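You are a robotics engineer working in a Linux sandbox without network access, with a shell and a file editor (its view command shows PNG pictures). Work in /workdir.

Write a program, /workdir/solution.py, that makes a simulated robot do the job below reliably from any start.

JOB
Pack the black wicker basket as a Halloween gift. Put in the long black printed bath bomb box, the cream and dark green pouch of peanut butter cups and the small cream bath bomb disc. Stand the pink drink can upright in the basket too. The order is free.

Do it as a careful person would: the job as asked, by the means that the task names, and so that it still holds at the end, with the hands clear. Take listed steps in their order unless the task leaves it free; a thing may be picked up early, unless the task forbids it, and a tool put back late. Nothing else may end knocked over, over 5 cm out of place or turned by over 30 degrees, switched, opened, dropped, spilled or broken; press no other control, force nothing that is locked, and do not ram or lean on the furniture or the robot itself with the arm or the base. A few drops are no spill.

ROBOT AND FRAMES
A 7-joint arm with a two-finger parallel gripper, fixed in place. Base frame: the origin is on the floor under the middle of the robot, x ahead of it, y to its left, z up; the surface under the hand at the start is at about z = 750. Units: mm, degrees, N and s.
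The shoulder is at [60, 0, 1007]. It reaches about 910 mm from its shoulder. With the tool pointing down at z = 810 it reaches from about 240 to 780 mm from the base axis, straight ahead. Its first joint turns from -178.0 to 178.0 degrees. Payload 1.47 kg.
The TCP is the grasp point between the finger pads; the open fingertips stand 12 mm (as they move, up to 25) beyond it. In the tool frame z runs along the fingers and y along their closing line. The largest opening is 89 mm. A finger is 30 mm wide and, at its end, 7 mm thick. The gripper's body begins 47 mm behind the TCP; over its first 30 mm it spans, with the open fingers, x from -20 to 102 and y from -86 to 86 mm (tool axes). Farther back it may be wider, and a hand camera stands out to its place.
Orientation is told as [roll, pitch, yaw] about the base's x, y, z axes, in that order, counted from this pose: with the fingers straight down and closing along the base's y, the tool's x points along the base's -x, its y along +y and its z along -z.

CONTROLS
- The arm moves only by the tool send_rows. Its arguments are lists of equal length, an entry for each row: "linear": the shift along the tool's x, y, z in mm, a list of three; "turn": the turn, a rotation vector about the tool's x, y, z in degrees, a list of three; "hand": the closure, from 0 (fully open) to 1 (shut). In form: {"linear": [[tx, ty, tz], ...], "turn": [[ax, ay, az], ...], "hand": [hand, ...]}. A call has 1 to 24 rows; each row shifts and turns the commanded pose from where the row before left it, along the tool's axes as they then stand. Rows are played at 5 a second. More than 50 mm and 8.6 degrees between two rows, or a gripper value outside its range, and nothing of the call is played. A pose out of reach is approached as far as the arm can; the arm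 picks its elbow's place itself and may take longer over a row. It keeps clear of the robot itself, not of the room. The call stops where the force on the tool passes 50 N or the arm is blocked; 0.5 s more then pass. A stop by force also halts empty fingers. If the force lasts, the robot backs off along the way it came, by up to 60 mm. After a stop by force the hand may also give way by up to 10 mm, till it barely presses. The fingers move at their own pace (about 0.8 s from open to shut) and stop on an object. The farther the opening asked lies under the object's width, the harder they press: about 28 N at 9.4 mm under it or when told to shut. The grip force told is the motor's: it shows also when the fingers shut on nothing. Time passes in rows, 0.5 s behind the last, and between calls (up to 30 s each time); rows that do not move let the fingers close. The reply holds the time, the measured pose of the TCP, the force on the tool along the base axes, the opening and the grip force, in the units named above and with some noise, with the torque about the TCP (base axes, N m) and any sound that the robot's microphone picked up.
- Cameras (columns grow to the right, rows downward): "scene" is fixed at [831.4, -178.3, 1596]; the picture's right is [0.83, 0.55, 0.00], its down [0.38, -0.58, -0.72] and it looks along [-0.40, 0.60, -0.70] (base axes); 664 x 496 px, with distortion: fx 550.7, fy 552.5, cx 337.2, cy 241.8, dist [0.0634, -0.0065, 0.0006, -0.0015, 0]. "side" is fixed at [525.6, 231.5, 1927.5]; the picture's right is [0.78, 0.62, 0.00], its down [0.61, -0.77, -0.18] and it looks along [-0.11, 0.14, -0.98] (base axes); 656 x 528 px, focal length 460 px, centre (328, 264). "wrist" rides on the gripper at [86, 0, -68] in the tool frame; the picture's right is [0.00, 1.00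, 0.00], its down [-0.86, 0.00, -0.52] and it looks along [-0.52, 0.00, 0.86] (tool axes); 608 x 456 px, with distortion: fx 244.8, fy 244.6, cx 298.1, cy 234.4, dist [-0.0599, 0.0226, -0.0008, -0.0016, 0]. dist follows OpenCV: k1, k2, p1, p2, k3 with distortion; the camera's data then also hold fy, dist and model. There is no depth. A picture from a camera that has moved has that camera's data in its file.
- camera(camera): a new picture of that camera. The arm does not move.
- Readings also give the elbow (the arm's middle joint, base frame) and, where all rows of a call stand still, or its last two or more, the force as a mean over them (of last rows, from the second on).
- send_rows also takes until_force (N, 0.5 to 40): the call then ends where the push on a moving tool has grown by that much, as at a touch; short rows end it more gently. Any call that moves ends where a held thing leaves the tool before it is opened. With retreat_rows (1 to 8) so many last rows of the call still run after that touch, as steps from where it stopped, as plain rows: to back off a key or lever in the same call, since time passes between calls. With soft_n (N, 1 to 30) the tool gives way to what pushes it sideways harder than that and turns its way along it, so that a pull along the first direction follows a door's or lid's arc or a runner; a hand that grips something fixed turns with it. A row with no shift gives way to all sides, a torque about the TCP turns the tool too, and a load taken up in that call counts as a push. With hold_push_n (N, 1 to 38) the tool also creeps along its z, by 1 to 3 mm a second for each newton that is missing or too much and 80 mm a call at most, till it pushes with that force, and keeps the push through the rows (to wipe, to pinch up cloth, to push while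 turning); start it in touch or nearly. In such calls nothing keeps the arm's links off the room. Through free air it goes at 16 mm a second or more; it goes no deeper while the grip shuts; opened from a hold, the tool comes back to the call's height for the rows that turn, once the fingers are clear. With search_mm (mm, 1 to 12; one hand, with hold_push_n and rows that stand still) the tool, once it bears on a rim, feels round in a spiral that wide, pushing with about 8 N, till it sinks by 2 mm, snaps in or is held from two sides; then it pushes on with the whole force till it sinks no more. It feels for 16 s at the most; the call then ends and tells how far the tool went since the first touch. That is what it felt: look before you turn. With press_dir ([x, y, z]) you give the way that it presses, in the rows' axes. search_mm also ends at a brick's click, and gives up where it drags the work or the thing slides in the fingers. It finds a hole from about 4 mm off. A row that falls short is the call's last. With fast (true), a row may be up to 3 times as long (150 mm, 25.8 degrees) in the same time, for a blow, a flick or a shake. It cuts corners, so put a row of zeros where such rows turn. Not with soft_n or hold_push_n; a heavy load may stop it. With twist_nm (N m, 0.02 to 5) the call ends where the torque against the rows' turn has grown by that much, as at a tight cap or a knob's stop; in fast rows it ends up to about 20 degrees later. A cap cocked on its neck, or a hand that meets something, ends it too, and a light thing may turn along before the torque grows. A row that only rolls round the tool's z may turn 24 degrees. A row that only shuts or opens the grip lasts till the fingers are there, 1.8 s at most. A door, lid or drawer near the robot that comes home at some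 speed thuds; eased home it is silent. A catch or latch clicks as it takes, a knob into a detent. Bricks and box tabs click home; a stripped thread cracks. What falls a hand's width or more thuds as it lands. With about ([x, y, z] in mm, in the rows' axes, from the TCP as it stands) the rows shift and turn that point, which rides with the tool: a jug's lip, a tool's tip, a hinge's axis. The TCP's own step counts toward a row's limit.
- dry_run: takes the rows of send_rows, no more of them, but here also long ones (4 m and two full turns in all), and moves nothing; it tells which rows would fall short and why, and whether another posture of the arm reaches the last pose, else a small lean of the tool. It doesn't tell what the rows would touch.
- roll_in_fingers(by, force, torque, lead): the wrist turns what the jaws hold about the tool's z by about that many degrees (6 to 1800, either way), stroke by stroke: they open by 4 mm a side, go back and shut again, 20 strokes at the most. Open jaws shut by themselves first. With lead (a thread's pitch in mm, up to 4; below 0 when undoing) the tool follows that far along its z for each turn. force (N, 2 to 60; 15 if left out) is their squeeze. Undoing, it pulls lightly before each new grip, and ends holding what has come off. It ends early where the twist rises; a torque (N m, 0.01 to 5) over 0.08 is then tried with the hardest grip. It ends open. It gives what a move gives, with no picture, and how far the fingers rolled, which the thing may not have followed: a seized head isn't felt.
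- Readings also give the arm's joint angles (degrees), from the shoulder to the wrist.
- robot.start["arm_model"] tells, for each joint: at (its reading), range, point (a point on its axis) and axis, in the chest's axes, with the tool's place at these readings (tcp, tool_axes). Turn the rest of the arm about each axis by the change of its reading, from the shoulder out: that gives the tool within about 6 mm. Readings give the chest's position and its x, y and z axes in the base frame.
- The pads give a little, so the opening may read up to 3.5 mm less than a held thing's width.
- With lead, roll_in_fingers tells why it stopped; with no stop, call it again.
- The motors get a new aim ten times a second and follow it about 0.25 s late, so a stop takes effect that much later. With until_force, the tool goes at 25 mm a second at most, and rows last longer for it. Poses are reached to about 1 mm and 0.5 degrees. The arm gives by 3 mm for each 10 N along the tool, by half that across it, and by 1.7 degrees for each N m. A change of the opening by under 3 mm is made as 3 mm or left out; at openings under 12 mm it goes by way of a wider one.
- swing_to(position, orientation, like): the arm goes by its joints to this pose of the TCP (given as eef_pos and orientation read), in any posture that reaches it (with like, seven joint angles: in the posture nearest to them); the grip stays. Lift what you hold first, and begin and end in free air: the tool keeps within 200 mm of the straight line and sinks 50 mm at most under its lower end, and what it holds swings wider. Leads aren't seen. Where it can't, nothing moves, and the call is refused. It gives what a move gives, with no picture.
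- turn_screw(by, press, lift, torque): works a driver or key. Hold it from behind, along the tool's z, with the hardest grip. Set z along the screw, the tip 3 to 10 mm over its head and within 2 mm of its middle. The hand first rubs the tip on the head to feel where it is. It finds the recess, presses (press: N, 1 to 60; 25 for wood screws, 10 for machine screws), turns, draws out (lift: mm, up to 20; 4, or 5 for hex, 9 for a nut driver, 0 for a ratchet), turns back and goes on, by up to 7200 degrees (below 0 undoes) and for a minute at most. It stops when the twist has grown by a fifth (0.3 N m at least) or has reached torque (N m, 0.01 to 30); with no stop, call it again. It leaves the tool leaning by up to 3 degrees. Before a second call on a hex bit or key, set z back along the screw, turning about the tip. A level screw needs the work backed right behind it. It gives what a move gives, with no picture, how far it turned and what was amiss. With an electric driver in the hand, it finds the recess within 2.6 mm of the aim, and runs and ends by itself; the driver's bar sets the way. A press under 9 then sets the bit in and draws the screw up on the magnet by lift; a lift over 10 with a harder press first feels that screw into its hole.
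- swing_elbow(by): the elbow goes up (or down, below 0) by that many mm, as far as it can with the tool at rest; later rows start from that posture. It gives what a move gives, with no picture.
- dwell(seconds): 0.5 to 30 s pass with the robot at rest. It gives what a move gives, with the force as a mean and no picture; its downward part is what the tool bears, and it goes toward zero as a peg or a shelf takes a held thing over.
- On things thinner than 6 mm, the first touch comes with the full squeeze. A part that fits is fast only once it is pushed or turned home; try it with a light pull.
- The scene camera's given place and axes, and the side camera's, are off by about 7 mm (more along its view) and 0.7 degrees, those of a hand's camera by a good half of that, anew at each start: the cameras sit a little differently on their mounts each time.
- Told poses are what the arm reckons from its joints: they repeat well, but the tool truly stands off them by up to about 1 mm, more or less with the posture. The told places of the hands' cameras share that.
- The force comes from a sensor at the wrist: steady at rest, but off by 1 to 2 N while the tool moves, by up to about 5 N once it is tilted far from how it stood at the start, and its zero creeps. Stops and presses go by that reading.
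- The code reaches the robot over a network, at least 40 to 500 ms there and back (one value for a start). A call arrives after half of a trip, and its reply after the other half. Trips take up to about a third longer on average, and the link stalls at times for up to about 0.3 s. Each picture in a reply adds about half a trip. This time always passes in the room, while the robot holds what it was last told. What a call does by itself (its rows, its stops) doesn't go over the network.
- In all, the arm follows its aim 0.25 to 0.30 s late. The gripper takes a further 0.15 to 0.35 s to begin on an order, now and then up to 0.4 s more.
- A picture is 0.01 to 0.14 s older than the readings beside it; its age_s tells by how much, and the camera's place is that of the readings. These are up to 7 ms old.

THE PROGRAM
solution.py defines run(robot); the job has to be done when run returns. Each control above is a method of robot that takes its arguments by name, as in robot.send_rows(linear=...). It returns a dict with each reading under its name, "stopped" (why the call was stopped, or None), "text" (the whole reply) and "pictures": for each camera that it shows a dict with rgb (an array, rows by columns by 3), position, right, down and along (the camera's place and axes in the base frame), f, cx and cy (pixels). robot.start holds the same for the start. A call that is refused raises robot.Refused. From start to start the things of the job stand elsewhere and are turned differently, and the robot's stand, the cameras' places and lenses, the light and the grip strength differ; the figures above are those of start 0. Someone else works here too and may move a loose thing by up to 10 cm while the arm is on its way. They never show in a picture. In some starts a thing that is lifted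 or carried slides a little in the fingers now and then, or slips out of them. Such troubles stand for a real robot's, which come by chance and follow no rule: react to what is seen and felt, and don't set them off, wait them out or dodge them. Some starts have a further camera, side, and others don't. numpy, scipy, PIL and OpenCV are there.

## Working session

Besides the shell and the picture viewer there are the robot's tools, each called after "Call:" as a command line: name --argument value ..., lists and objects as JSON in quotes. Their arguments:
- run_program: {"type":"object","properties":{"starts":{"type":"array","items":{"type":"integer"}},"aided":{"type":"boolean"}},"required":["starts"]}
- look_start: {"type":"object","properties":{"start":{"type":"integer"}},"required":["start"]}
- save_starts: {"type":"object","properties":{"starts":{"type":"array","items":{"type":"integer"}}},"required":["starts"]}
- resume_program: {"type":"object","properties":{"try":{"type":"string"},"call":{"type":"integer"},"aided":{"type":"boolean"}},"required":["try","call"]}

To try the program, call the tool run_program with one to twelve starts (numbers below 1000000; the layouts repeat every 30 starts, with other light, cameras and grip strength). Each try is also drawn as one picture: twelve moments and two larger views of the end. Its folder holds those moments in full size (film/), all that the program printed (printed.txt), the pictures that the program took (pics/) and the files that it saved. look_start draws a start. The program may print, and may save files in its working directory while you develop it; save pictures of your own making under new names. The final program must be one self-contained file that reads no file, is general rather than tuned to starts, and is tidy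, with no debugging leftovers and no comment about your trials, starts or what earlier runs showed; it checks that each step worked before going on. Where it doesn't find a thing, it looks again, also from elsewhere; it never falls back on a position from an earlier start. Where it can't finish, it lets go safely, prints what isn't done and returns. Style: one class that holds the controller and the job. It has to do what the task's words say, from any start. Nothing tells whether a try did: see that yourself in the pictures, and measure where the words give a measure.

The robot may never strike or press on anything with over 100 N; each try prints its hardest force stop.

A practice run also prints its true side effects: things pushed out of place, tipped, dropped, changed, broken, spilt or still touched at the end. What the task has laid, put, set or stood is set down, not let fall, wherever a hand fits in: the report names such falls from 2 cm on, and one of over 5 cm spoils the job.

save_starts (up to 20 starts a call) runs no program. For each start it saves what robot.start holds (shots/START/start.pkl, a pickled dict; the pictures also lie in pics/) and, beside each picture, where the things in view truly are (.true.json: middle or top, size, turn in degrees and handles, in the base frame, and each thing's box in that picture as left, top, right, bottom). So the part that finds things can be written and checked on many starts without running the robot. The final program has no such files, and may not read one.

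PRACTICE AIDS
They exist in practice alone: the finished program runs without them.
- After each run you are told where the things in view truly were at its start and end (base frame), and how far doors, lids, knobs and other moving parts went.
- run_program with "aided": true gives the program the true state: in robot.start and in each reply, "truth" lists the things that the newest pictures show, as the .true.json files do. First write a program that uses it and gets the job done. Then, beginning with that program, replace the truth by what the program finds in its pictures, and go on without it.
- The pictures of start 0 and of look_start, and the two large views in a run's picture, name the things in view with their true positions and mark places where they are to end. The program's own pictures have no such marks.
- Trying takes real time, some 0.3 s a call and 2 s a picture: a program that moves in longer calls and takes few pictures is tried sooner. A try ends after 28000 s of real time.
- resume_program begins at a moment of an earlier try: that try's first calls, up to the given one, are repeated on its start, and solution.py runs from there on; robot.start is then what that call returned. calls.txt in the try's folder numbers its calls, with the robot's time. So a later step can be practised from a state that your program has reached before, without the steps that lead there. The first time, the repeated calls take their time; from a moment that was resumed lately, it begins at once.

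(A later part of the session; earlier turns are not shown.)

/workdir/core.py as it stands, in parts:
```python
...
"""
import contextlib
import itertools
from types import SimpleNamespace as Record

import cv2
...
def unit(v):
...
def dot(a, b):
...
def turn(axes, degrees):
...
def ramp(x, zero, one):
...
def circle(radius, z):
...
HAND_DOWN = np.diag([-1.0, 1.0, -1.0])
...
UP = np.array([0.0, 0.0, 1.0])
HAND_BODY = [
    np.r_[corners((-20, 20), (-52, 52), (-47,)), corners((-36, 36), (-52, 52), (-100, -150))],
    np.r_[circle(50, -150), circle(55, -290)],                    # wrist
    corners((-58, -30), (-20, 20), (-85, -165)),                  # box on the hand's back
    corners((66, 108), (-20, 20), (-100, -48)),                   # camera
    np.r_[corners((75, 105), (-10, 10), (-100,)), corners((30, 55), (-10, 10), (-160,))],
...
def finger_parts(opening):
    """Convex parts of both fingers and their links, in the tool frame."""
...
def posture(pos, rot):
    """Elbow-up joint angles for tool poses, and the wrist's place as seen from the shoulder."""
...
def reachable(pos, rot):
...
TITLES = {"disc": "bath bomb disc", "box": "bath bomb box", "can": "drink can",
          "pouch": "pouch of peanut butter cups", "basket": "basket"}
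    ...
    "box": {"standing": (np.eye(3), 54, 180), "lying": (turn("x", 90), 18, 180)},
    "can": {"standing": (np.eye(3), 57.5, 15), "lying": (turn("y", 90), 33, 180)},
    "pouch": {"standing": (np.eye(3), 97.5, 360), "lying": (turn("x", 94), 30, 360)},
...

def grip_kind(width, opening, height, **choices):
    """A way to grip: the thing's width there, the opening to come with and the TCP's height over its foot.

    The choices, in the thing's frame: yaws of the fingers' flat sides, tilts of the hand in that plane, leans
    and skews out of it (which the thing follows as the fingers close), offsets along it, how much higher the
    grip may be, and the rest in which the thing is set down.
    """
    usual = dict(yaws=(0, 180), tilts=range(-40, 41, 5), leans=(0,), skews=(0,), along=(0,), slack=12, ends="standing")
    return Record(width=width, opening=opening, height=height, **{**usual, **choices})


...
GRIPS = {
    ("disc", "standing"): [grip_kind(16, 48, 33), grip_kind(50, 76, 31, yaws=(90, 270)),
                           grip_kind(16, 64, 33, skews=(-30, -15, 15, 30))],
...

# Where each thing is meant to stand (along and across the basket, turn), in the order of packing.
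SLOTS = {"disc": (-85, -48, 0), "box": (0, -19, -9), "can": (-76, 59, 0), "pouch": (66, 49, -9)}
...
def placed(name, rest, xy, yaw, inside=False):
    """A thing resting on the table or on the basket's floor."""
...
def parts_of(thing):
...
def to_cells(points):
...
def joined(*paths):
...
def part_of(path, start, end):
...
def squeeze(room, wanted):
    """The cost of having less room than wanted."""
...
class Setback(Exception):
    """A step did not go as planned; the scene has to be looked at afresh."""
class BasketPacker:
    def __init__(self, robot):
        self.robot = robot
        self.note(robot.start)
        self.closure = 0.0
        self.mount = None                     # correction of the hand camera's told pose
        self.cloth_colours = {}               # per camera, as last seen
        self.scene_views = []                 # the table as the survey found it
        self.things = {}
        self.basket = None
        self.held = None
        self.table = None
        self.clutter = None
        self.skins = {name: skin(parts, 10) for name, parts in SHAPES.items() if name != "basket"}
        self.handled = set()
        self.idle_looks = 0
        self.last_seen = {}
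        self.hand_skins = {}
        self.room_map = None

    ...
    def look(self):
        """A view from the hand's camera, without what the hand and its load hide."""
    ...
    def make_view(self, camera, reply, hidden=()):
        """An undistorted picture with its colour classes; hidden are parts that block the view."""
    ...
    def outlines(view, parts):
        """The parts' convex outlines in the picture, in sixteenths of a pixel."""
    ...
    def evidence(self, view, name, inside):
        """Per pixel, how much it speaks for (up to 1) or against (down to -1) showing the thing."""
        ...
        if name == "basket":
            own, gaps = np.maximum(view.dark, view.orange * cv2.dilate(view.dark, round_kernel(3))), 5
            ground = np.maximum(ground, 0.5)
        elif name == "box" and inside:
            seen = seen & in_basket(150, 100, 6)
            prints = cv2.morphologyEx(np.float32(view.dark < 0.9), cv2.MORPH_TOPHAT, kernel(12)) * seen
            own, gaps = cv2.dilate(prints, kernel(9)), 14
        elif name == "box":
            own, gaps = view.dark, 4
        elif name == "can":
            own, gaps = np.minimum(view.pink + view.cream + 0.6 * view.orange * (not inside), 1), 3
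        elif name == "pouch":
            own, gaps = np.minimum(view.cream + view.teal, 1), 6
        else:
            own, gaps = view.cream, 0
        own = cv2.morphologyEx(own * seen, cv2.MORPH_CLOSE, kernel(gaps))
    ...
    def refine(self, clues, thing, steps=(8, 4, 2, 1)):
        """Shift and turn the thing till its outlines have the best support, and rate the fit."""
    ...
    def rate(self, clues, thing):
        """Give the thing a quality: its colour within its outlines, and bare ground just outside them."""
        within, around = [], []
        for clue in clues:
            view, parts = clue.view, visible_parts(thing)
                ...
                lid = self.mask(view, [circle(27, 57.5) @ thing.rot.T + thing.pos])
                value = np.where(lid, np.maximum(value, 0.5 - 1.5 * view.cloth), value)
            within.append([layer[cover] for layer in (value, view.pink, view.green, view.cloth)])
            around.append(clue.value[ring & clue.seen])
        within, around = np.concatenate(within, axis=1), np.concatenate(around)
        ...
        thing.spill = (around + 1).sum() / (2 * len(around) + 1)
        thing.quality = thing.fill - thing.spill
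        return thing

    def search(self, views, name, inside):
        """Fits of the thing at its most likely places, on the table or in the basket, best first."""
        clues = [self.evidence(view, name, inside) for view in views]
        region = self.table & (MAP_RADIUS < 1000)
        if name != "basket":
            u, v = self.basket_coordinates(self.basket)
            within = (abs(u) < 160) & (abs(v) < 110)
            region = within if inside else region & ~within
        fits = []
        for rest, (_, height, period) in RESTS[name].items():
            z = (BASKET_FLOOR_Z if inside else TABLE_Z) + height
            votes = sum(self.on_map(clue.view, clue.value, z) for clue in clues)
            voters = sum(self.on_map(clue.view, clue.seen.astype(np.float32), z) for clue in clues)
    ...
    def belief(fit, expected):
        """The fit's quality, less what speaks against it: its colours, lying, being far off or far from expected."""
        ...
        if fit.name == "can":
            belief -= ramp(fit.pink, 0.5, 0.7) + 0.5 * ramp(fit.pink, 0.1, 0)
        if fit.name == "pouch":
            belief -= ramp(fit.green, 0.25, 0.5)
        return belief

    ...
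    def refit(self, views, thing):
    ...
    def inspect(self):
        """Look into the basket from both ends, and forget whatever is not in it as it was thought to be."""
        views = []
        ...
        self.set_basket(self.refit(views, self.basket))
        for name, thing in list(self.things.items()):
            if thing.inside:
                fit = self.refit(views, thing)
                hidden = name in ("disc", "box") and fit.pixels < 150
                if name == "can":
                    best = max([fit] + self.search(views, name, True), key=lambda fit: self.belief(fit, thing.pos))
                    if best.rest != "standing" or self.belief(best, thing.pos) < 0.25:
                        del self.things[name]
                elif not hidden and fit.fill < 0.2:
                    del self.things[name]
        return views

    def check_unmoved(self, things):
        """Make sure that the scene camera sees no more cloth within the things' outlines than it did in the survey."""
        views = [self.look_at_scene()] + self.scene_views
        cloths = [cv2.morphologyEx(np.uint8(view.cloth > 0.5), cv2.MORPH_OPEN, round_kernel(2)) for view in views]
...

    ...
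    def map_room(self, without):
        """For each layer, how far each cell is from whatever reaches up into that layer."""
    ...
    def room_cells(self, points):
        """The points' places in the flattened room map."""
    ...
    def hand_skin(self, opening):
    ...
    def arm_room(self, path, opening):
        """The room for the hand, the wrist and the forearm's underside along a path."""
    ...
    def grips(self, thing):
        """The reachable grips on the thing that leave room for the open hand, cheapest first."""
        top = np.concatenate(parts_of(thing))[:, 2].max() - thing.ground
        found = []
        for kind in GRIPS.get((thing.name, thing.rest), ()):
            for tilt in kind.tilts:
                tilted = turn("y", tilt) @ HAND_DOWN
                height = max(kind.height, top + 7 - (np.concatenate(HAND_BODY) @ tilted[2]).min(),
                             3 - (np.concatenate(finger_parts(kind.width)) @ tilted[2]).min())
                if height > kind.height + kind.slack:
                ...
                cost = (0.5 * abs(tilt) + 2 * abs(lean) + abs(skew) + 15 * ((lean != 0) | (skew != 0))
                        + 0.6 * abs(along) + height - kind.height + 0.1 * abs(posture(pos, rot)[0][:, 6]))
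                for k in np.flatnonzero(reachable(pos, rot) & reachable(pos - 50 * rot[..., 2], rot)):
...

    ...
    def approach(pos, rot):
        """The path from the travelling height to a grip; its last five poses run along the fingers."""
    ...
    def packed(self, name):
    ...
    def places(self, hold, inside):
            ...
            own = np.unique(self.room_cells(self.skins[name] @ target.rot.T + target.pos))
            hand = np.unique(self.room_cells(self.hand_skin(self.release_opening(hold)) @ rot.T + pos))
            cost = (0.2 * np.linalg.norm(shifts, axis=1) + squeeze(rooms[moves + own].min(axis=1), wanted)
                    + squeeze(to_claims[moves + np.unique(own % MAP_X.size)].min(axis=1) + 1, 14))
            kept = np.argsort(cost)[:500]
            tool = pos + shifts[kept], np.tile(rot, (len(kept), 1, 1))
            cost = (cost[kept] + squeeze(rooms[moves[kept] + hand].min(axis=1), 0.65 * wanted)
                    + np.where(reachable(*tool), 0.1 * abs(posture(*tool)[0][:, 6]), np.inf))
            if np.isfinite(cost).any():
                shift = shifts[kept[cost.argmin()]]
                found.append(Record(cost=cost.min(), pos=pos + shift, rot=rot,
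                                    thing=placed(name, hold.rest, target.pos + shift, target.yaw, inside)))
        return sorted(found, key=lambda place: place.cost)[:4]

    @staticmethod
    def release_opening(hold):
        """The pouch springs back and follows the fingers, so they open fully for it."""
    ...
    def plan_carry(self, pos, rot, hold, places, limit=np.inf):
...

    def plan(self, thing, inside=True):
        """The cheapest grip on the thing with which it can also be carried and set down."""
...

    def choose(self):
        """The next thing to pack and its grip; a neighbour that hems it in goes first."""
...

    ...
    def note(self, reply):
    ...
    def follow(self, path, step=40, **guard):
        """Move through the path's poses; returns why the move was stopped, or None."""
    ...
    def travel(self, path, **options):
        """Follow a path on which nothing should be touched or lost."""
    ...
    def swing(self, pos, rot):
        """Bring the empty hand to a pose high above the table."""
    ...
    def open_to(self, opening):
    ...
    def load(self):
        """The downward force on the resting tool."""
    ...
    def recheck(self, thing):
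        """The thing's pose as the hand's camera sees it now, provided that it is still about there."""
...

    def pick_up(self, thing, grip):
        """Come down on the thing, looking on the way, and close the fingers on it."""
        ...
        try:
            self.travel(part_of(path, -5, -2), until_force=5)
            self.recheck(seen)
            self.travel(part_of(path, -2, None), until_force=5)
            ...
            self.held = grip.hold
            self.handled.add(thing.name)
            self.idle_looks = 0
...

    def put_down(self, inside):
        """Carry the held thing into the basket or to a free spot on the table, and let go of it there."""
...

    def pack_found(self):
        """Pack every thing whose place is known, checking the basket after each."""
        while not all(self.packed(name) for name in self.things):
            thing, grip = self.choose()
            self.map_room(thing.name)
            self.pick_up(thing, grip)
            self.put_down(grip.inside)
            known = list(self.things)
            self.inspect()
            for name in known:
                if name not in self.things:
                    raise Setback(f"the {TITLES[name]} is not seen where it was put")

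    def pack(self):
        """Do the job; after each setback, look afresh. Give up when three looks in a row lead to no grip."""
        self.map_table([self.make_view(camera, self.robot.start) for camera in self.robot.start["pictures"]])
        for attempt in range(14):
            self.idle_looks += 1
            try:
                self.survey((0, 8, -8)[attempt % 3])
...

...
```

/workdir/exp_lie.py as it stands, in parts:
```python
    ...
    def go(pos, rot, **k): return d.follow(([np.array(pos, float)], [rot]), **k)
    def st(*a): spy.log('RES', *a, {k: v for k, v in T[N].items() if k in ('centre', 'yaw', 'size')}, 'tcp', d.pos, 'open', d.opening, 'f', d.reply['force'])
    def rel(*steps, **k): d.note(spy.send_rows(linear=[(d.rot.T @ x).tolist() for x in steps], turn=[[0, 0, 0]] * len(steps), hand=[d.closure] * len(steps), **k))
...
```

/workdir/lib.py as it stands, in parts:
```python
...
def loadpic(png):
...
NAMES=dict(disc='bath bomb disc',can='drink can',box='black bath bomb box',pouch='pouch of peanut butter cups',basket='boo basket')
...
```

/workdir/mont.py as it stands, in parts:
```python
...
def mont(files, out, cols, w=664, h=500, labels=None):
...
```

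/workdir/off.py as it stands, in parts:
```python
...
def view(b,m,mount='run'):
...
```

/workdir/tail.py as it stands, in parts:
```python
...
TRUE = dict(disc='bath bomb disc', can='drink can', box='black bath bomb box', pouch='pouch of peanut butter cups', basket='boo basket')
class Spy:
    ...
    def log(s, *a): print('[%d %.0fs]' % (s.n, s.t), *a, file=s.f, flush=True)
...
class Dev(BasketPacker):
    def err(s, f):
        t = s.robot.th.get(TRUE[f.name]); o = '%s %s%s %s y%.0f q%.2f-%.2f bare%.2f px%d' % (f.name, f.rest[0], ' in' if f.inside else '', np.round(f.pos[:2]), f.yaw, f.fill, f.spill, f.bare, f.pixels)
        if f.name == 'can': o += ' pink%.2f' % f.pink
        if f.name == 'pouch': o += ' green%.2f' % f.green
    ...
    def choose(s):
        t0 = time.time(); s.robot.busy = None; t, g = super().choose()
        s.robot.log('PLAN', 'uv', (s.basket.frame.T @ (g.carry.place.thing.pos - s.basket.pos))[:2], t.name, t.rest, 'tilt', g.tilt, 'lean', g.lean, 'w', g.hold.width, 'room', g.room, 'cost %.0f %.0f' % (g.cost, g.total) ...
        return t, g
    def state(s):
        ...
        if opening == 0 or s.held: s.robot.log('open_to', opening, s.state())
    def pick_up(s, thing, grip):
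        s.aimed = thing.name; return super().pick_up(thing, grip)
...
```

Call:
resume_program --try "024_start8" --call 19 --aided true

```text
start 8: the program ran to its end; ended at 69 s after 18 calls; force stops 0; side effects: peanut pouch was dropped, not set down; pouch of peanut butter cups was let fall 7 cm into its place; picture: runs/026_start8/film.png
truly, at the start (base frame, mm): black bath bomb box middle [790.0, -140.0, 804.0], turned 37.0 degrees; boo basket middle [415.0, -120.0, 846.0], turned 90.0 degrees; pouch of peanut butter cups middle [384.0, -402.0, 847.0], turned 171.0 degrees; drink can middle [394.0, 344.0, 807.0], turned -123.0 degrees; basket top [415.0, -120.0, 756.0], turned 90.0 degrees; bath bomb disc middle [337.0, 226.0, 773.0], turned 41.0 degrees
truly, at the end (base frame, mm): black bath bomb box middle [790.0, -140.0, 804.0], turned 37.0 degrees; boo basket middle [415.0, -120.0, 846.0], turned 90.0 degrees; pouch of peanut butter cups middle [697.0, 176.0, 774.0]; drink can middle [394.0, 344.0, 807.0], turned -123.0 degrees; basket top [415.0, -120.0, 756.0], turned 90.0 degrees; bath bomb disc middle [337.0, 226.0, 773.0], turned 41.0 degrees; pouch of crispy chocolates middle [550.0, 365.0, 845.0], turned 78.0 degrees; tumbler lid middle [715.0, 465.0, 920.0], turned 100.0 degrees; candy corn plush toy middle [955.0, 412.0, 871.0], turned 90.0 degrees; halloween tumbler middle [715.0, 465.0, 836.0], turned 100.0 degrees; navy box lid middle [872.0, 431.0, 777.0], turned 102.0 degrees
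truly, parts that move: bath bomb box flap turns from 0 (shut) to 150 (open) degrees: 0 at the start, 0 to 0 on the way, 0 at the end
```

```bash
cd /workdir && cut -c1-220 runs/026_start8/log.txt; python3 mont.py v/a.png 3 420 315 $(ls runs/026_start8/pics/*wrist.png | tail -4) $(ls runs/026_start8/film/* | tail -4 | sed -n '2p;4p')
```

```text
[4 49s] STOP send_rows  row 12: FORCE [709.8, 274.8, 777.1] [1.0, -0.1, 2.9] open 89.6
[4 49s] RES touch {'centre': [704.0, 224.0, 772.0]} tcp [709.8 274.8 777.1] open 89.0 f [1.0, -0.1, 2.9]
[6 50s] RES press {'centre': [704.0, 224.0, 772.0]} tcp [709.5 274.4 774.8] open 89.0 f [1.0, -0.6, 5.3]
[7 53s] RES shut {'centre': [705.0, 215.0, 776.0]} tcp [706.6 234.8 783.9] open 4.3 f [0.4, 4.2, 8.0]
[9 56s] RES up {'centre': [694.0, 84.0, 860.0]} tcp [698.   91.9 918.5] open 4.1 f [0.7, 0.5, -2.2]
[11 58s] RES lifted 2.21 {'centre': [688.0, 85.0, 917.0]} tcp [698.2  91.2 977.9] open 2.9 f [0.3, -0.2, -2.5]
[14 65s] STOP send_rows  row 2: the held thing left the tool [698.9, 90.8, 906.0] [0.6, -0.1, -0.4] open 0.0
[14 65s] RES down {'centre': [697.0, 177.0, 774.0]} tcp [698.9  90.8 906. ] open 0.0 f [0.6, -0.1, -0.4]
[17 69s] RES free 0.47 {'centre': [697.0, 176.0, 774.0]} tcp [698.9  90.9 955.8] open 88.7 f [0.7, 0.1, -0.6]
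```

View /workdir/v/a.png

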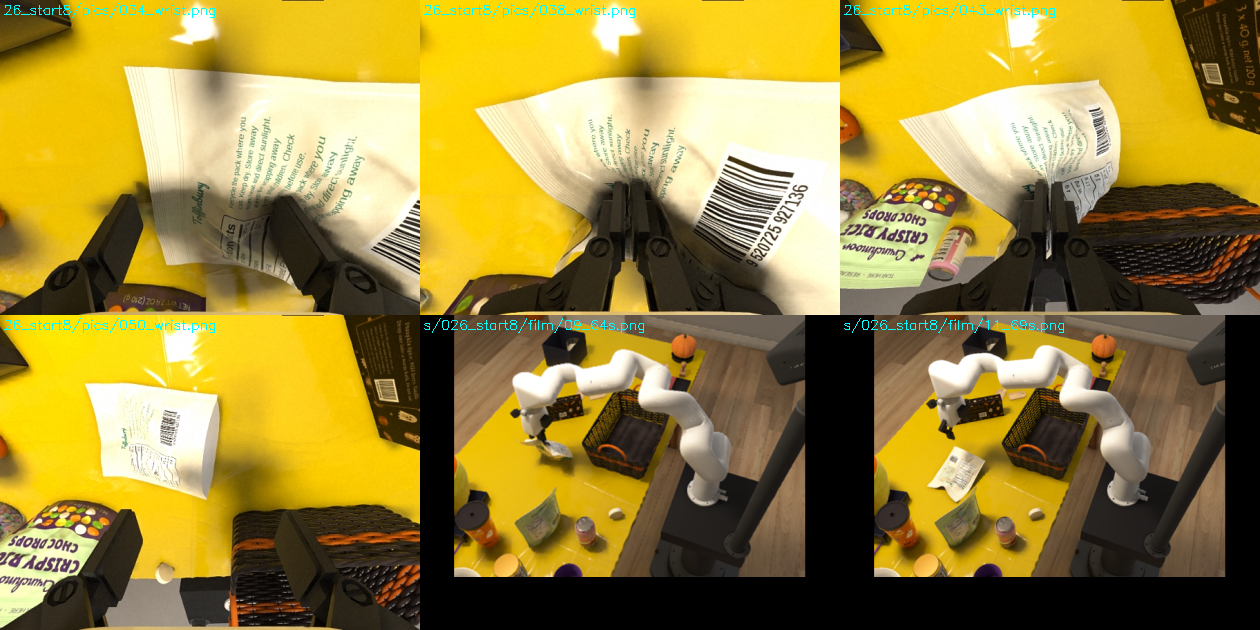

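```bash
cd /workdir && python3 - <<'E'
s=open('exp_lie.py').read()
s=s[:s.index("    try:")]+'''    try:
        TOP = np.array([710, 305, 750.]); F = turn('z', -3.5); A = F[:, 1]; LEAN, END = 14, -20
        hand = lambda lean: F @ turn('x', -lean) @ turn('z', 180) @ HAND_DOWN
        r = hand(LEAN); tipz = lambda o: -30 + np.sqrt(55**2 - (o / 2 - 9) ** 2); sg = np.sign(dot(r[:, 1], A))
        tcp = lambda o, y, z: TOP + y * A + z * UP - r @ [0, sg * (o / 2 + 7), tipz(o)]
        go(tcp(89, 22, 90), r); opn(89); go(tcp(89, 22, 25), r); go(tcp(89, 22, -4), r, step=2, until_force=12); st('touch', d.pos - tcp(89, 22, 0)); d.look()
        O = np.r_[np.linspace(89, 0, 9), 0, 0]; P = [d.pos] + [tcp(o, 22 - (89 - o) * 0.85, -0.5) for o in O[1:]]; d.closure = 1
        d.note(spy.send_rows(linear=[(r.T @ x).tolist() for x in np.diff(P, axis=0)], turn=[[0, 0, 0]] * 10, hand=(1 - O[1:] / 89).tolist())); st('shut'); d.look()
        B = TOP - 192 * A; a = np.arange(10, 81, 10)
        d.follow(([B + F @ turn('x', k) @ F.T @ (P[-1] - B) for k in a], [hand(LEAN + (END - LEAN) * k / 80) for k in a])); st('up', d.load()); d.look()
        opn(89); go(d.pos + 60 * UP, d.rot); st('free', d.load()); go(np.array([640, 130, 1060.]), turn('y', -15) @ hand(0)); d.look(); st('end')
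    except Exception: spy.log(traceback.format_exc())
'''
open('exp_lie.py','w').write(s)
E
cat core.py tail.py exp_lie.py > solution.py
```

```text
(no output)
```

Call:
resume_program --try "024_start8" --call 19 --aided true

```text
start 8: the program ran to its end; ended at 43 s after 1 calls; force stops 0; side effects: peanut pouch was dropped, not set down; pouch of peanut butter cups was let fall 7 cm into its place; picture: runs/027_start8/film.png
truly, at the start (base frame, mm): black bath bomb box middle [790.0, -140.0, 804.0], turned 37.0 degrees; boo basket middle [415.0, -120.0, 846.0], turned 90.0 degrees; pouch of peanut butter cups middle [384.0, -402.0, 847.0], turned 171.0 degrees; drink can middle [394.0, 344.0, 807.0], turned -123.0 degrees; basket top [415.0, -120.0, 756.0], turned 90.0 degrees; bath bomb disc middle [337.0, 226.0, 773.0], turned 41.0 degrees
truly, at the end (base frame, mm): black bath bomb box middle [790.0, -140.0, 804.0], turned 37.0 degrees; boo basket middle [415.0, -120.0, 846.0], turned 90.0 degrees; pouch of peanut butter cups middle [703.0, 217.0, 773.0]; drink can middle [394.0, 344.0, 807.0], turned -123.0 degrees; basket top [415.0, -120.0, 756.0], turned 90.0 degrees; bath bomb disc middle [337.0, 226.0, 773.0], turned 41.0 degrees; pouch of crispy chocolates middle [550.0, 365.0, 845.0], turned 78.0 degrees; halloween tumbler middle [715.0, 465.0, 836.0], turned 100.0 degrees; tumbler lid middle [715.0, 465.0, 920.0], turned 100.0 degrees; navy box lid middle [872.0, 431.0, 777.0], turned 102.0 degrees; candy corn plush toy middle [955.0, 412.0, 871.0], turned 90.0 degrees; straw middle [792.0, 550.0, 754.0], turned 93.0 degrees; candy jar lid middle [550.0, 550.0, 862.0], turned 90.0 degrees; candy jar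 middle [550.0, 550.0, 807.0], turned 90.0 degrees; wrapped peanut butter cup middle [686.0, 646.0, 762.0], turned -110.0 degrees; wrapped peanut butter cup middle [647.0, 650.0, 762.0], turned -150.0 degrees
truly, parts that move: bath bomb box flap turns from 0 (shut) to 150 (open) degrees: 0 at the start, 0 to 0 on the way, 0 at the end
```

```bash
cd /workdir && cut -c1-220 runs/027_start8/log.txt; python3 mont.py v/a.png 3 420 315 $(ls runs/027_start8/pics/*wrist.png | tail -4) $(ls runs/027_start8/film/* | tail -4 | sed -n '2p;4p')
```

```text
[1 43s] Traceback (most recent call last):
  File "solution.py", line 1223, in run
    go(tcp(89, 22, 90), r); opn(89); go(tcp(89, 22, 25), r); go(tcp(89, 22, -4), r, step=2, until_force=12); st('touch', d.pos - tcp(89, 22, 0)); d.look()
    ~~^^^^^^^^^^^^^^^^^^^^
  File "solution.py", line 1215, in go
    def go(pos, rot, **k): return d.follow(([np.array(pos, float)], [rot]), **k)
                                  ~~~~~~~~^^^^^^^^^^^^^^^^^^^^^^^^^^^^^^^^^^^^^^
  File "solution.py", line 943, in follow
    raise Setback("the arm fell short of a pose")
<run_path>.Setback: the arm fell short of a pose
ls: cannot access 'runs/027_start8/pics/*wrist.png': No such file or directory
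```

View /workdir/v/a.png

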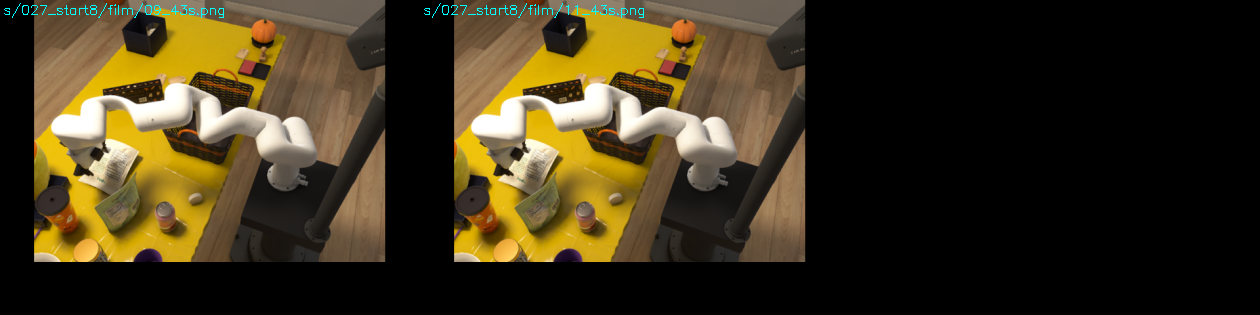

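```bash
cd /workdir && python3 - <<'E'
s=open('exp_lie.py').read()
s=s.replace("""        TOP = np.array([710, 305, 750.]);""","""        if T[N]['centre'][1] > 200:
            r = turn('z', 180) @ HAND_DOWN; go([703, 180, 860], r); opn(60); go([703, 180, 790], r, step=4, until_force=4); rel(-2 * UP, *[np.array([-6, -14, 0])] * 8); go(d.pos + 70 * UP, r); d.look(); st('dragged')
        TOP = np.array(T[N]['centre']) * [1, 1, 0] + [7, 88, 750];""")
open('exp_lie.py','w').write(s)
E
cat core.py tail.py exp_lie.py > solution.py
```

```text
(no output)
```

Call:
resume_program --try "024_start8" --call 19 --aided true

```text
start 8: the program ran to its end; ended at 71 s after 21 calls; force stops 0; side effects: pouch of peanut butter cups was let fall 4 cm into its place; picture: runs/028_start8/film.png
truly, at the start (base frame, mm): black bath bomb box middle [790.0, -140.0, 804.0], turned 37.0 degrees; boo basket middle [415.0, -120.0, 846.0], turned 90.0 degrees; pouch of peanut butter cups middle [384.0, -402.0, 847.0], turned 171.0 degrees; drink can middle [394.0, 344.0, 807.0], turned -123.0 degrees; basket top [415.0, -120.0, 756.0], turned 90.0 degrees; bath bomb disc middle [337.0, 226.0, 773.0], turned 41.0 degrees
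truly, at the end (base frame, mm): black bath bomb box middle [790.0, -140.0, 804.0], turned 37.0 degrees; boo basket middle [415.0, -120.0, 846.0], turned 90.0 degrees; pouch of peanut butter cups middle [657.0, 74.0, 774.0]; drink can middle [394.0, 344.0, 807.0], turned -123.0 degrees; basket top [415.0, -120.0, 756.0], turned 90.0 degrees; bath bomb disc middle [337.0, 226.0, 773.0], turned 41.0 degrees; pouch of crispy chocolates middle [550.0, 365.0, 845.0], turned 78.0 degrees; tumbler lid middle [715.0, 465.0, 920.0], turned 100.0 degrees; bath bomb box flap middle [891.0, -63.0, 803.0], turned to 0.0 degrees (shut 0.0, open 150.0); halloween tumbler middle [715.0, 465.0, 836.0], turned 100.0 degrees; candy corn plush toy middle [955.0, 412.0, 871.0], turned 90.0 degrees
truly, parts that move: bath bomb box flap turns from 0 (shut) to 150 (open) degrees: 0 at the start, 0 to 0 on the way, 0 at the end
```

```bash
cd /workdir && cut -c1-220 runs/028_start8/log.txt; python3 mont.py v/a.png 3 420 315 $(ls runs/028_start8/pics/*wrist.png | tail -5) $(ls runs/028_start8/film/* | tail -1)
```

```text
[3 47s] STOP send_rows  row 12: FORCE [703.1, 179.3, 824.2] [0.4, -0.2, 2.2] open 60.0
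[6 50s] RES dragged {'centre': [658.0, 111.0, 772.0]} tcp [654.4  67.8 891.5] open 59.7 f [0.2, 0.4, -0.5]
[10 58s] RES touch [ 0.6  2.  -0.8] {'centre': [658.0, 113.0, 771.0]} tcp [664.1 176.  773.3] open 89.0 f [0.4, 1.2, 5.6]
[12 61s] RES shut {'centre': [659.0, 110.0, 776.0]} tcp [663.3 146.3 777.2] open 2.0 f [1.0, 3.1, 8.0]
[15 64s] RES up -0.97 {'centre': [648.0, -7.0, 827.0]} tcp [652.    3.9 884.2] open 2.0 f [0.4, 1.1, 1.0]
[19 68s] RES free 0.11 {'centre': [657.0, 74.0, 774.0]} tcp [651.5   3.5 943.1] open 88.7 f [0.5, 0.3, 0.0]
[21 71s] RES end {'centre': [657.0, 74.0, 774.0]} tcp [ 640.5  129.7 1060.3] open 88.7 f [0.6, 0.2, -0.2]
```

View /workdir/v/a.png

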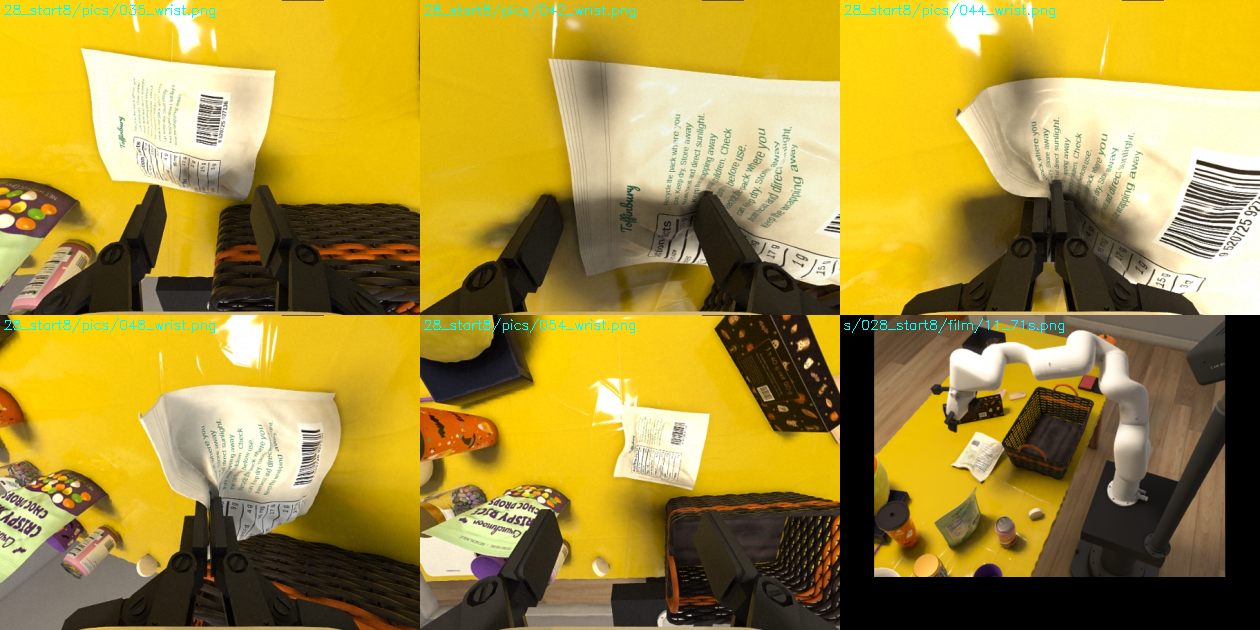

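```bash
cd /workdir && cat > t_lie.py <<'E'
from off import *
def ov(b,v,t,col=(0,0,255)):
    im=v.rgb[:,:,::-1].copy()
    for o in b.outlines(v,parts_of(t)): cv2.polylines(im,[o],True,col,1,cv2.LINE_AA,4)
    return im
b,M=load('runs/009_start9'); ims=[]
MM=[m for m in M if 202<=m['n']<=226]; V=[view(b,m,m['mount']) for m in MM]; b.basket=MM[-1]['basket']; b.things={}
t=MM[-1]['truth'][NAMES['box']]; tt=placed('box','lying',t['centre'],t['yaw']); f=b.refit(V,tt); print(f.pos-tt.pos,f.yaw-tt.yaw)
for v in V:
    q=v.project@(tt.pos-v.eye); p=q[:2]/q[2]
    if q[2]>0 and 100<p[0]<500 and 80<p[1]<380 and len(ims)<4:
        x,y=p.astype(int); e=b.evidence(v,'box',False); sl=np.s_[max(y-90,0):y+90,x-100:x+100]
        ims+=[ov(b,v,tt)[sl],np.dstack([np.uint8(128+120*e.value)]*3)[sl]]
for f in ('runs/024_start8/pics/027_wrist.png','runs/013_start13/pics/044_wrist.png'):
    p=loadpic(f); b.mount=np.zeros(6); v=b.make_view('wrist',{'pictures':{'wrist':p}}); b.basket=placed('basket','standing',(415,-120 if '024' in f else -20),90)
    c=(703,217) if '024' in f else (557,-489)
    F=[b.refine([b.evidence(v,'pouch',False)],placed('pouch','lying',c,y)) for y in range(0,360,45)]; F.sort(key=lambda f:-f.quality)
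    print([(np.round(f.pos[:2]),round(f.yaw),round(f.quality,2)) for f in F[:6]]); ims.append(ov(b,v,F[0])[:330,100:520])
mont(ims,'v/a.png',4,340,290)
E
python3 t_lie.py
```

```text
[-5.18  4.81  0.  ] 0.0
[(array([707., 205.]), 178, np.float32(0.72)), (array([707., 204.]), 178, np.float32(0.72)), (array([708., 205.]), 179, np.float32(0.72)), (array([707., 205.]), -2, np.float32(0.64)), (array([707., 203.]), -1, np.float32(0.64)), (array([707., 203.]), 359, np.float32(0.64))]
[(array([ 540., -475.]), 74, np.float32(0.35)), (array([ 557., -491.]), 340, np.float32(0.33)), (array([ 541., -476.]), 75, np.float32(0.32)), (array([ 541., -473.]), 255, np.float32(0.32)), (array([ 556., -490.]), -20, np.float32(0.32)), (array([ 542., -474.]), 256, np.float32(0.32))]
```

View /workdir/v/a.png

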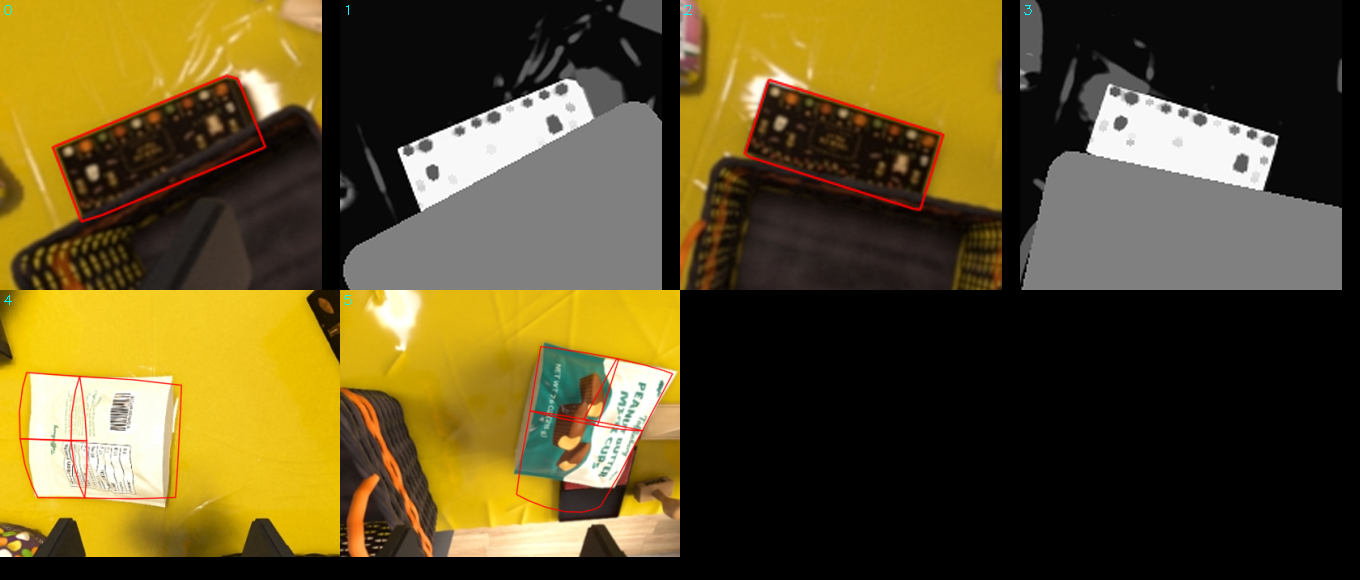

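```bash
cd /workdir && cp core.py core_v3.py && python3 - <<'E'
s=open('core.py').read()
def rep(a,b,n=1):
    global s
    assert s.count(a)==n,(s.count(a),a)
    s=s.replace(a,b)
rep('import contextlib\nimport itertools\n','import contextlib\nimport itertools\nfrom collections import Counter\n')
rep('"lying": (turn("y", 90), 33, 180)}','"lying": (turn("y", 90), 33, 360)}')
a=s.index('def grip_kind('); b=s.index('# Where each thing is meant to stand')
s=s[:a]+'''def grip_kind(width, opening, height, top, **choices):
    """A way to grip: the thing's width there, the opening to come with, the TCP's height over the ground,
    and the height that the hand's body has to clear.

    The choices, in the thing's frame: yaws of the fingers' flat sides, tilts of the hand in that plane, leans
    and skews out of it (which the thing follows as the fingers close), offsets along it, how much higher the
    grip may be, and the rest in which the thing is set down.
    """
    usual = dict(yaws=(0, 180), tilts=range(-40, 41, 5), leans=(0,), skews=(0,), along=(0,), slack=12, ends="standing")
    return Record(width=width, opening=opening, height=height, top=top, **{**usual, **choices})


ANY_YAW, ANY_LEAN = range(0, 360, 15), range(-30, 31, 3)
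GRIPS = {
    ("disc", "standing"): [grip_kind(16, 48, 33, 47, skews=(0,)), grip_kind(50, 76, 31, 47, yaws=(90, 270)),
                           grip_kind(16, 64, 33, 47, skews=(-30, -15, 15, 30))],
    ("disc", "lying"): [grip_kind(50, 76, 26, 16, yaws=ANY_YAW, ends="lying")],
    ("box", "standing"): [grip_kind(36, 76, 80, 108, leans=ANY_LEAN, along=(0, -25, 25))],
    ("can", "standing"): [grip_kind(66, 89, 85, 115, yaws=ANY_YAW)],
    ("can", "lying"): [grip_kind(66, 89, 35, 0, yaws=(0,), tilts=range(35, 61, 5), along=(22,)),
                       grip_kind(66, 89, 35, 66, ends="lying")],
    ("pouch", "standing"): [grip_kind(2, 89, 177, 195, leans=ANY_LEAN, slack=4)],
}
RAISING_GRIP = np.array([22, 0, 2]), turn("y", 45) @ HAND_DOWN    # on the lying can, from its top end

'''.replace(", skews=(0,)), grip_kind(50","), grip_kind(50")+s[b:]
rep('self.handled = set()','self.handled = Counter()              # how often each thing has been gripped\n        self.confirmed = set()                # the things that have been seen in the basket')
rep('self.handled.add(thing.name)','self.handled[thing.name] += 1')
rep('own, gaps = view.dark, 4','own, gaps = view.dark, 9')
# can: which end is the top
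rep('''        within, around = [], []
        for clue in clues:''','''        within, around, topside = [], [], np.zeros(2)
        for clue in clues:''')
rep('''                value = np.where(lid, np.maximum(value, 0.5 - 1.5 * view.cloth), value)
''','''                value = np.where(lid, np.maximum(value, 0.5 - 1.5 * view.cloth), value)
                topside += [self.pinkness(clue, thing, z) for z in (46, -46)]
''')
rep('''        thing.quality = thing.fill - thing.spill
        return thing
''','''        thing.quality = thing.fill - thing.spill
        thing.topside = (topside[0] - topside[1]) / (topside.sum() + 1)
        return thing

    @staticmethod
    def pinkness(clue, can, z):
        """How much light pink the view shows round the can at height z; its shoulder has more than its foot."""
        ring = np.concatenate([circle(32, z + step) for step in (-3, 0, 3)])
        points = ring @ can.rot.T + can.pos
        facing = dot(ring * [1, 1, 0] @ can.rot.T, unit(clue.view.eye - points)) > 12
        q = (points[facing] - clue.view.eye) @ clue.view.project.T
        pixels = np.round(q[:, :2] / np.maximum(q[:, 2:], 10)).astype(int)
        columns, rows = pixels[((pixels >= 0) & (pixels < clue.seen.shape[::-1])).all(axis=1)].T
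        return ((clue.view.pink * clue.seen)[rows, columns] * (clue.view.rgb[rows, columns, 0] / 255) ** 2).sum()
''')
rep('''            belief -= ramp(fit.pink, 0.5, 0.7) + 0.5 * ramp(fit.pink, 0.1, 0)
''','''            belief -= ramp(fit.pink, 0.5, 0.7) + 0.5 * ramp(fit.pink, 0.1, 0)
            belief += 0.2 * min(fit.topside, 0) * (fit.rest == "lying")
''')
# inspect
a=s.index('        for name, thing in list(self.things.items()):\n            if thing.inside:\n                fit = self.refit(views, thing)'); b=s.index('    def check_unmoved')
s=s[:a]+'''        for name, thing in list(self.things.items()):
            if thing.inside and (name == "can" or name not in self.confirmed):
                fit = self.refit(views, thing)
                if name == "can":
                    fit = max([fit] + self.search(views, name, True), key=lambda fit: self.belief(fit, thing.pos))
                    sound = fit.rest == "standing" and self.belief(fit, thing.pos) >= 0.25
                else:
                    sound = fit.fill >= 0.2 or (name != "pouch" and fit.pixels < 150)
                if sound:
                    self.confirmed.add(name)
                else:
                    del self.things[name]
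        return views

'''+s[b:]
rep('"""Look into the basket from both ends, and forget whatever is not in it as it was thought to be."""','"""Look into the basket from both ends; forget a new thing that is not in it, and a can that does not stand."""')
# grips
rep('''        top = np.concatenate(parts_of(thing))[:, 2].max() - thing.ground
        found = []
        for kind in GRIPS.get((thing.name, thing.rest), ()):
            for tilt in kind.tilts:
                tilted = turn("y", tilt) @ HAND_DOWN
                height = max(kind.height, top + 7 - (np.concatenate(HAND_BODY) @ tilted[2]).min(),
''','''        deeper = min(8 * self.handled["pouch"], 22) * (thing.name == "pouch")    # its top sags once it has been gripped
        found = []
        for kind in GRIPS.get((thing.name, thing.rest), ()):
            for tilt in kind.tilts:
                tilted = turn("y", tilt) @ HAND_DOWN
                height = max(kind.height - deeper, kind.top + 7 - (np.concatenate(HAND_BODY) @ tilted[2]).min(),
''')
rep('''+ 0.6 * abs(along) + height - kind.height + 0.1 * abs(posture(pos, rot)[0][:, 6]))''',
    '''+ 0.6 * abs(along) + height - kind.height + deeper + 0.1 * abs(posture(pos, rot)[0][:, 6])
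                        + 200 * (thing.name == "can" and kind.ends == "lying"))''')
# places: a can that is laid down must be within reach of the raising grip
rep('''            hand = np.unique(self.room_cells(self.hand_skin(self.release_opening(hold)) @ rot.T + pos))
''','')
rep('''            kept = np.argsort(cost)[:500]
            tool = pos + shifts[kept], np.tile(rot, (len(kept), 1, 1))
            cost = (cost[kept] + squeeze(rooms[moves[kept] + hand].min(axis=1), 0.65 * wanted)
                    + np.where(reachable(*tool), 0.1 * abs(posture(*tool)[0][:, 6]), np.inf))
''','''            kept = np.argsort(cost)[:500]
            cost, poses = cost[kept], [(pos, rot)]
            if name == "can" and hold.rest == "lying":
                poses.append((target.pos + target.frame @ RAISING_GRIP[0], target.frame @ RAISING_GRIP[1]))
            for at, axes in poses:
                hand = np.unique(self.room_cells(self.hand_skin(self.release_opening(hold)) @ axes.T + at))
                tool = at + shifts[kept], np.tile(axes, (len(kept), 1, 1))
                cost += (squeeze(rooms[moves[kept] + hand].min(axis=1), 0.65 * wanted)
                         + np.where(reachable(*tool), 0.1 * abs(posture(*tool)[0][:, 6]), np.inf))
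''')
a=s.index('    def plan(self, thing, inside=True):'); b=s.index('    def choose(self):')
s=s[:a]+'''    def plan_grip(self, thing, inside):
        """The cheapest grip on the thing with which it can also be carried and set down."""
        best, limit, places = None, np.inf, {}
        for grip in self.grips(thing):
            if grip.cost >= limit - 20:
                break
            if inside and thing.name == "can" and grip.hold.rest == "lying":
                continue
            grip.room = self.arm_room(self.approach(grip.pos, grip.rot), grip.opening)
            cost = grip.cost + squeeze(grip.room, 24)
            if cost >= limit - 20:
                continue
            kind = (grip.hold.width, *np.round(grip.hold.pos), *np.round(grip.hold.rot[:, 2], 2))
            if kind not in places:
                places[kind] = self.places(grip.hold, inside)
            carry = self.plan_carry(grip.pos, grip.rot, grip.hold, places[kind], limit - cost)
            if carry:
                best, limit = grip, cost + carry.cost
                best.total, best.carry, best.pick, best.inside = limit, carry, cost, inside
        return best

    def plan_tipping(self, box):
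        """The best pose for pressing on a long edge of the lying box, to tip it up over that edge."""
        best, limit = None, np.inf
        for side, lean, tilt, along in itertools.product((0, 180), (10, 20), (0, -12, 12, -24, 24), (0, -40, 40)):
            frame = box.frame @ turn("z", side)
            rot = frame @ turn("y", tilt) @ turn("x", -lean) @ turn("z", -90) @ HAND_DOWN
            tips = np.concatenate(finger_parts(TIPPING_OPENING)) @ rot.T
            edge = tips[np.argmin(tips @ (frame[:, 1] + 2 * np.tan(np.radians(45 - lean)) * UP))]
            pos = box.pos + frame @ [along, 42, 20] - edge
            path = joined(self.approach(pos, rot), (pos + TIPPING_ARC @ frame.T, np.tile(rot, (len(TIPPING_ARC), 1, 1))))
            stood = placed("box", "standing", box.pos + 65 * frame[:, 1], box.yaw)
            if not reachable(*path).all() or not self.table[tuple(to_cells(box.pos + 130 * frame[:, 1])[::-1])]:
                continue
            room = min(self.arm_room(path, TIPPING_OPENING), self.room(self.skins["box"] @ stood.rot.T + stood.pos))
            cost = 2 * lean + 2 * abs(tilt) + 0.5 * abs(along) + squeeze(room, 40)
            if cost < limit:
                best, limit = Record(pos=pos, rot=rot, opening=TIPPING_OPENING, room=room, side=side, hold=None), cost
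        return best

    def plan(self, thing):
        """How to get the thing into the basket or, failing that, into a better pose on the table."""
        self.map_room(thing.name)
        if (thing.name, thing.rest) == ("box", "lying"):
            return self.plan_tipping(thing)
        return self.plan_grip(thing, inside=True) or self.plan_grip(thing, inside=False)

'''+s[b:]
rep('''from its top end
''','''from its top end

# The fingertips' way (along, outwards, up) from their touch on the edge of the lying box till it stands.
TIPPING_ARC = np.array([[0, 0, -3.5], [0, 12, -3], [0, 24, -5], [0, 36, -27], [0, 61, -22]])
TIPPING_OPENING = 24
''')
a=s.index('    def pick_up(self, thing, grip):'); b=s.index('        try:\n            self.travel(part_of(path, -5, -2)')
s=s[:a]+'''    def draw_near(self, thing, grip):
        """Bring the open hand over the thing and look; returns the thing as seen, and the path to the grip on it."""
        path = self.approach(grip.pos, grip.rot)
        self.swing(path[0][0], grip.rot)
        self.open_to(grip.opening)
        self.travel(part_of(path, 0, -4))
        seen = self.recheck(thing)
        spin = seen.frame @ thing.frame.T
        return seen, self.approach(seen.pos + spin @ (grip.pos - thing.pos), spin @ grip.rot)

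    def tip_up(self, box, grip):
        """The lying box is too wide for the fingers: press on its edge and pull it over till it stands."""
        box, path = self.draw_near(box, grip)
        pos, rot = path[0][-1], path[1][-1]
        self.travel(joined(part_of(path, -5, -1), ([pos + 8 * UP], [rot])), until_force=5)
        self.recheck(box)
        self.idle_looks = 0
        if self.follow(([pos - 7 * UP], [rot]), step=1, until_force=5):
            arc = self.pos + TIPPING_ARC @ (box.frame @ turn("z", grip.side)).T
            self.follow((arc[:-1], [rot] * len(arc)))
            self.follow((arc[-1:], [rot]), step=5)

    def pick_up(self, thing, grip):
        """Come down on the thing, looking on the way, and close the fingers on it."""
        seen, path = self.draw_near(thing, grip)
'''+s[b:]
a=s.index('    def pack_found(self):'); b=s.index('    def pack(self):')
s=s[:a]+'''    def pack_found(self):
        """Pack every thing whose place is known, checking the basket after each."""
        while not all(self.packed(name) for name in self.things):
            thing, grip = self.choose()
            self.map_room(thing.name)
            if grip.hold is None:
                self.tip_up(thing, grip)
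                raise Setback(f"the {TITLES[thing.name]} had to be tipped up first")
            self.pick_up(thing, grip)
            self.put_down(grip.inside)
            if not grip.inside:
                raise Setback(f"the {TITLES[thing.name]} had to be set down for another grip")
            known = list(self.things)
            self.inspect()
            for name in known:
                if name not in self.things:
                    raise Setback(f"the {TITLES[name]} is not seen where it was put")

'''+s[b:]
open('core.py','w').write(s)
t=open('tail.py').read()
t=t.replace("t, g = super().choose()\n","t, g = super().choose()\n        if g.hold is None: s.robot.log('PLAN tip', g.side, g.room, np.round(g.rot[:, 2], 2)); s.robot.busy = TRUE['box']; return t, g\n")
t=t.replace("t.name, t.rest, 'tilt'","t.name, t.rest, 'in' if g.inside else 'TABLE', g.hold.rest[0], 'tilt'")
t=t.replace("o += ' pink%.2f' % f.pink","o += ' pink%.2f top%.2f' % (f.pink, f.topside)")
t=t.replace("    def pick_up(s, thing, grip):","    def load(s):\n        v = super().load(); s.robot.log('load %.1f' % v, s.pos[2]); return v\n    def pick_up(s, thing, grip):")
open('tail.py','w').write(t)
E
cat t_find.py sets.py | head -60
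```

```text
from sets import *
for i,b,V,T in sets():
    b.map_table(V); out='%d '%i
    for n in ['basket','pouch','can','disc','box']:
        F=b.search(V,n,False); t=T[NAMES[n]]; c=np.array(t['centre']); B=lambda f:b.belief(f,None); F.sort(key=lambda f:-B(f)); f=F[0]
        far=[x for x in F if np.linalg.norm(x.pos[:2]-c[:2])>100]; alt=[x for x in F if x.rest!='standing' and np.linalg.norm(x.pos[:2]-c[:2])<=100]
        out+='|%s e%.0f %.2f f%.2f a%.2f '%(n,np.linalg.norm(f.pos[:2]-c[:2]),B(f),B(far[0]) if far else -9,B(alt[0]) if alt else -9)
        if n=='basket': b.basket=f
    print(out,flush=True)
from off import *
def sets():
    for d in sorted(glob.glob('runs/004_start*')):
        i=startno(d); log=pickle.load(open(d+'/log.pkl','rb'))[0]; P=[loadpic(f) for f in sorted(glob.glob(d+'/pics/*wrist.png'))][1:]
        r=Fake(); r.start=log[0][1]; b=BasketPacker(r); V=[]; b.mount=pickle.load(open('calib.pkl','rb'))[d]
        for (tag,a,_),p in list(zip(log,P))[:8]:
            b.note(a); r.camera=lambda camera:{'pictures':{'wrist':p}}; V.append(b.look())
        yield i,b,V,truth(i)
    b,M=load('runs/007_start3'); b.mount=M[-1]['mount']
    for k in (34,42): yield 3,b,[view(b,m) for m in M[k:k+8]],M[k+7]['truth']
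```

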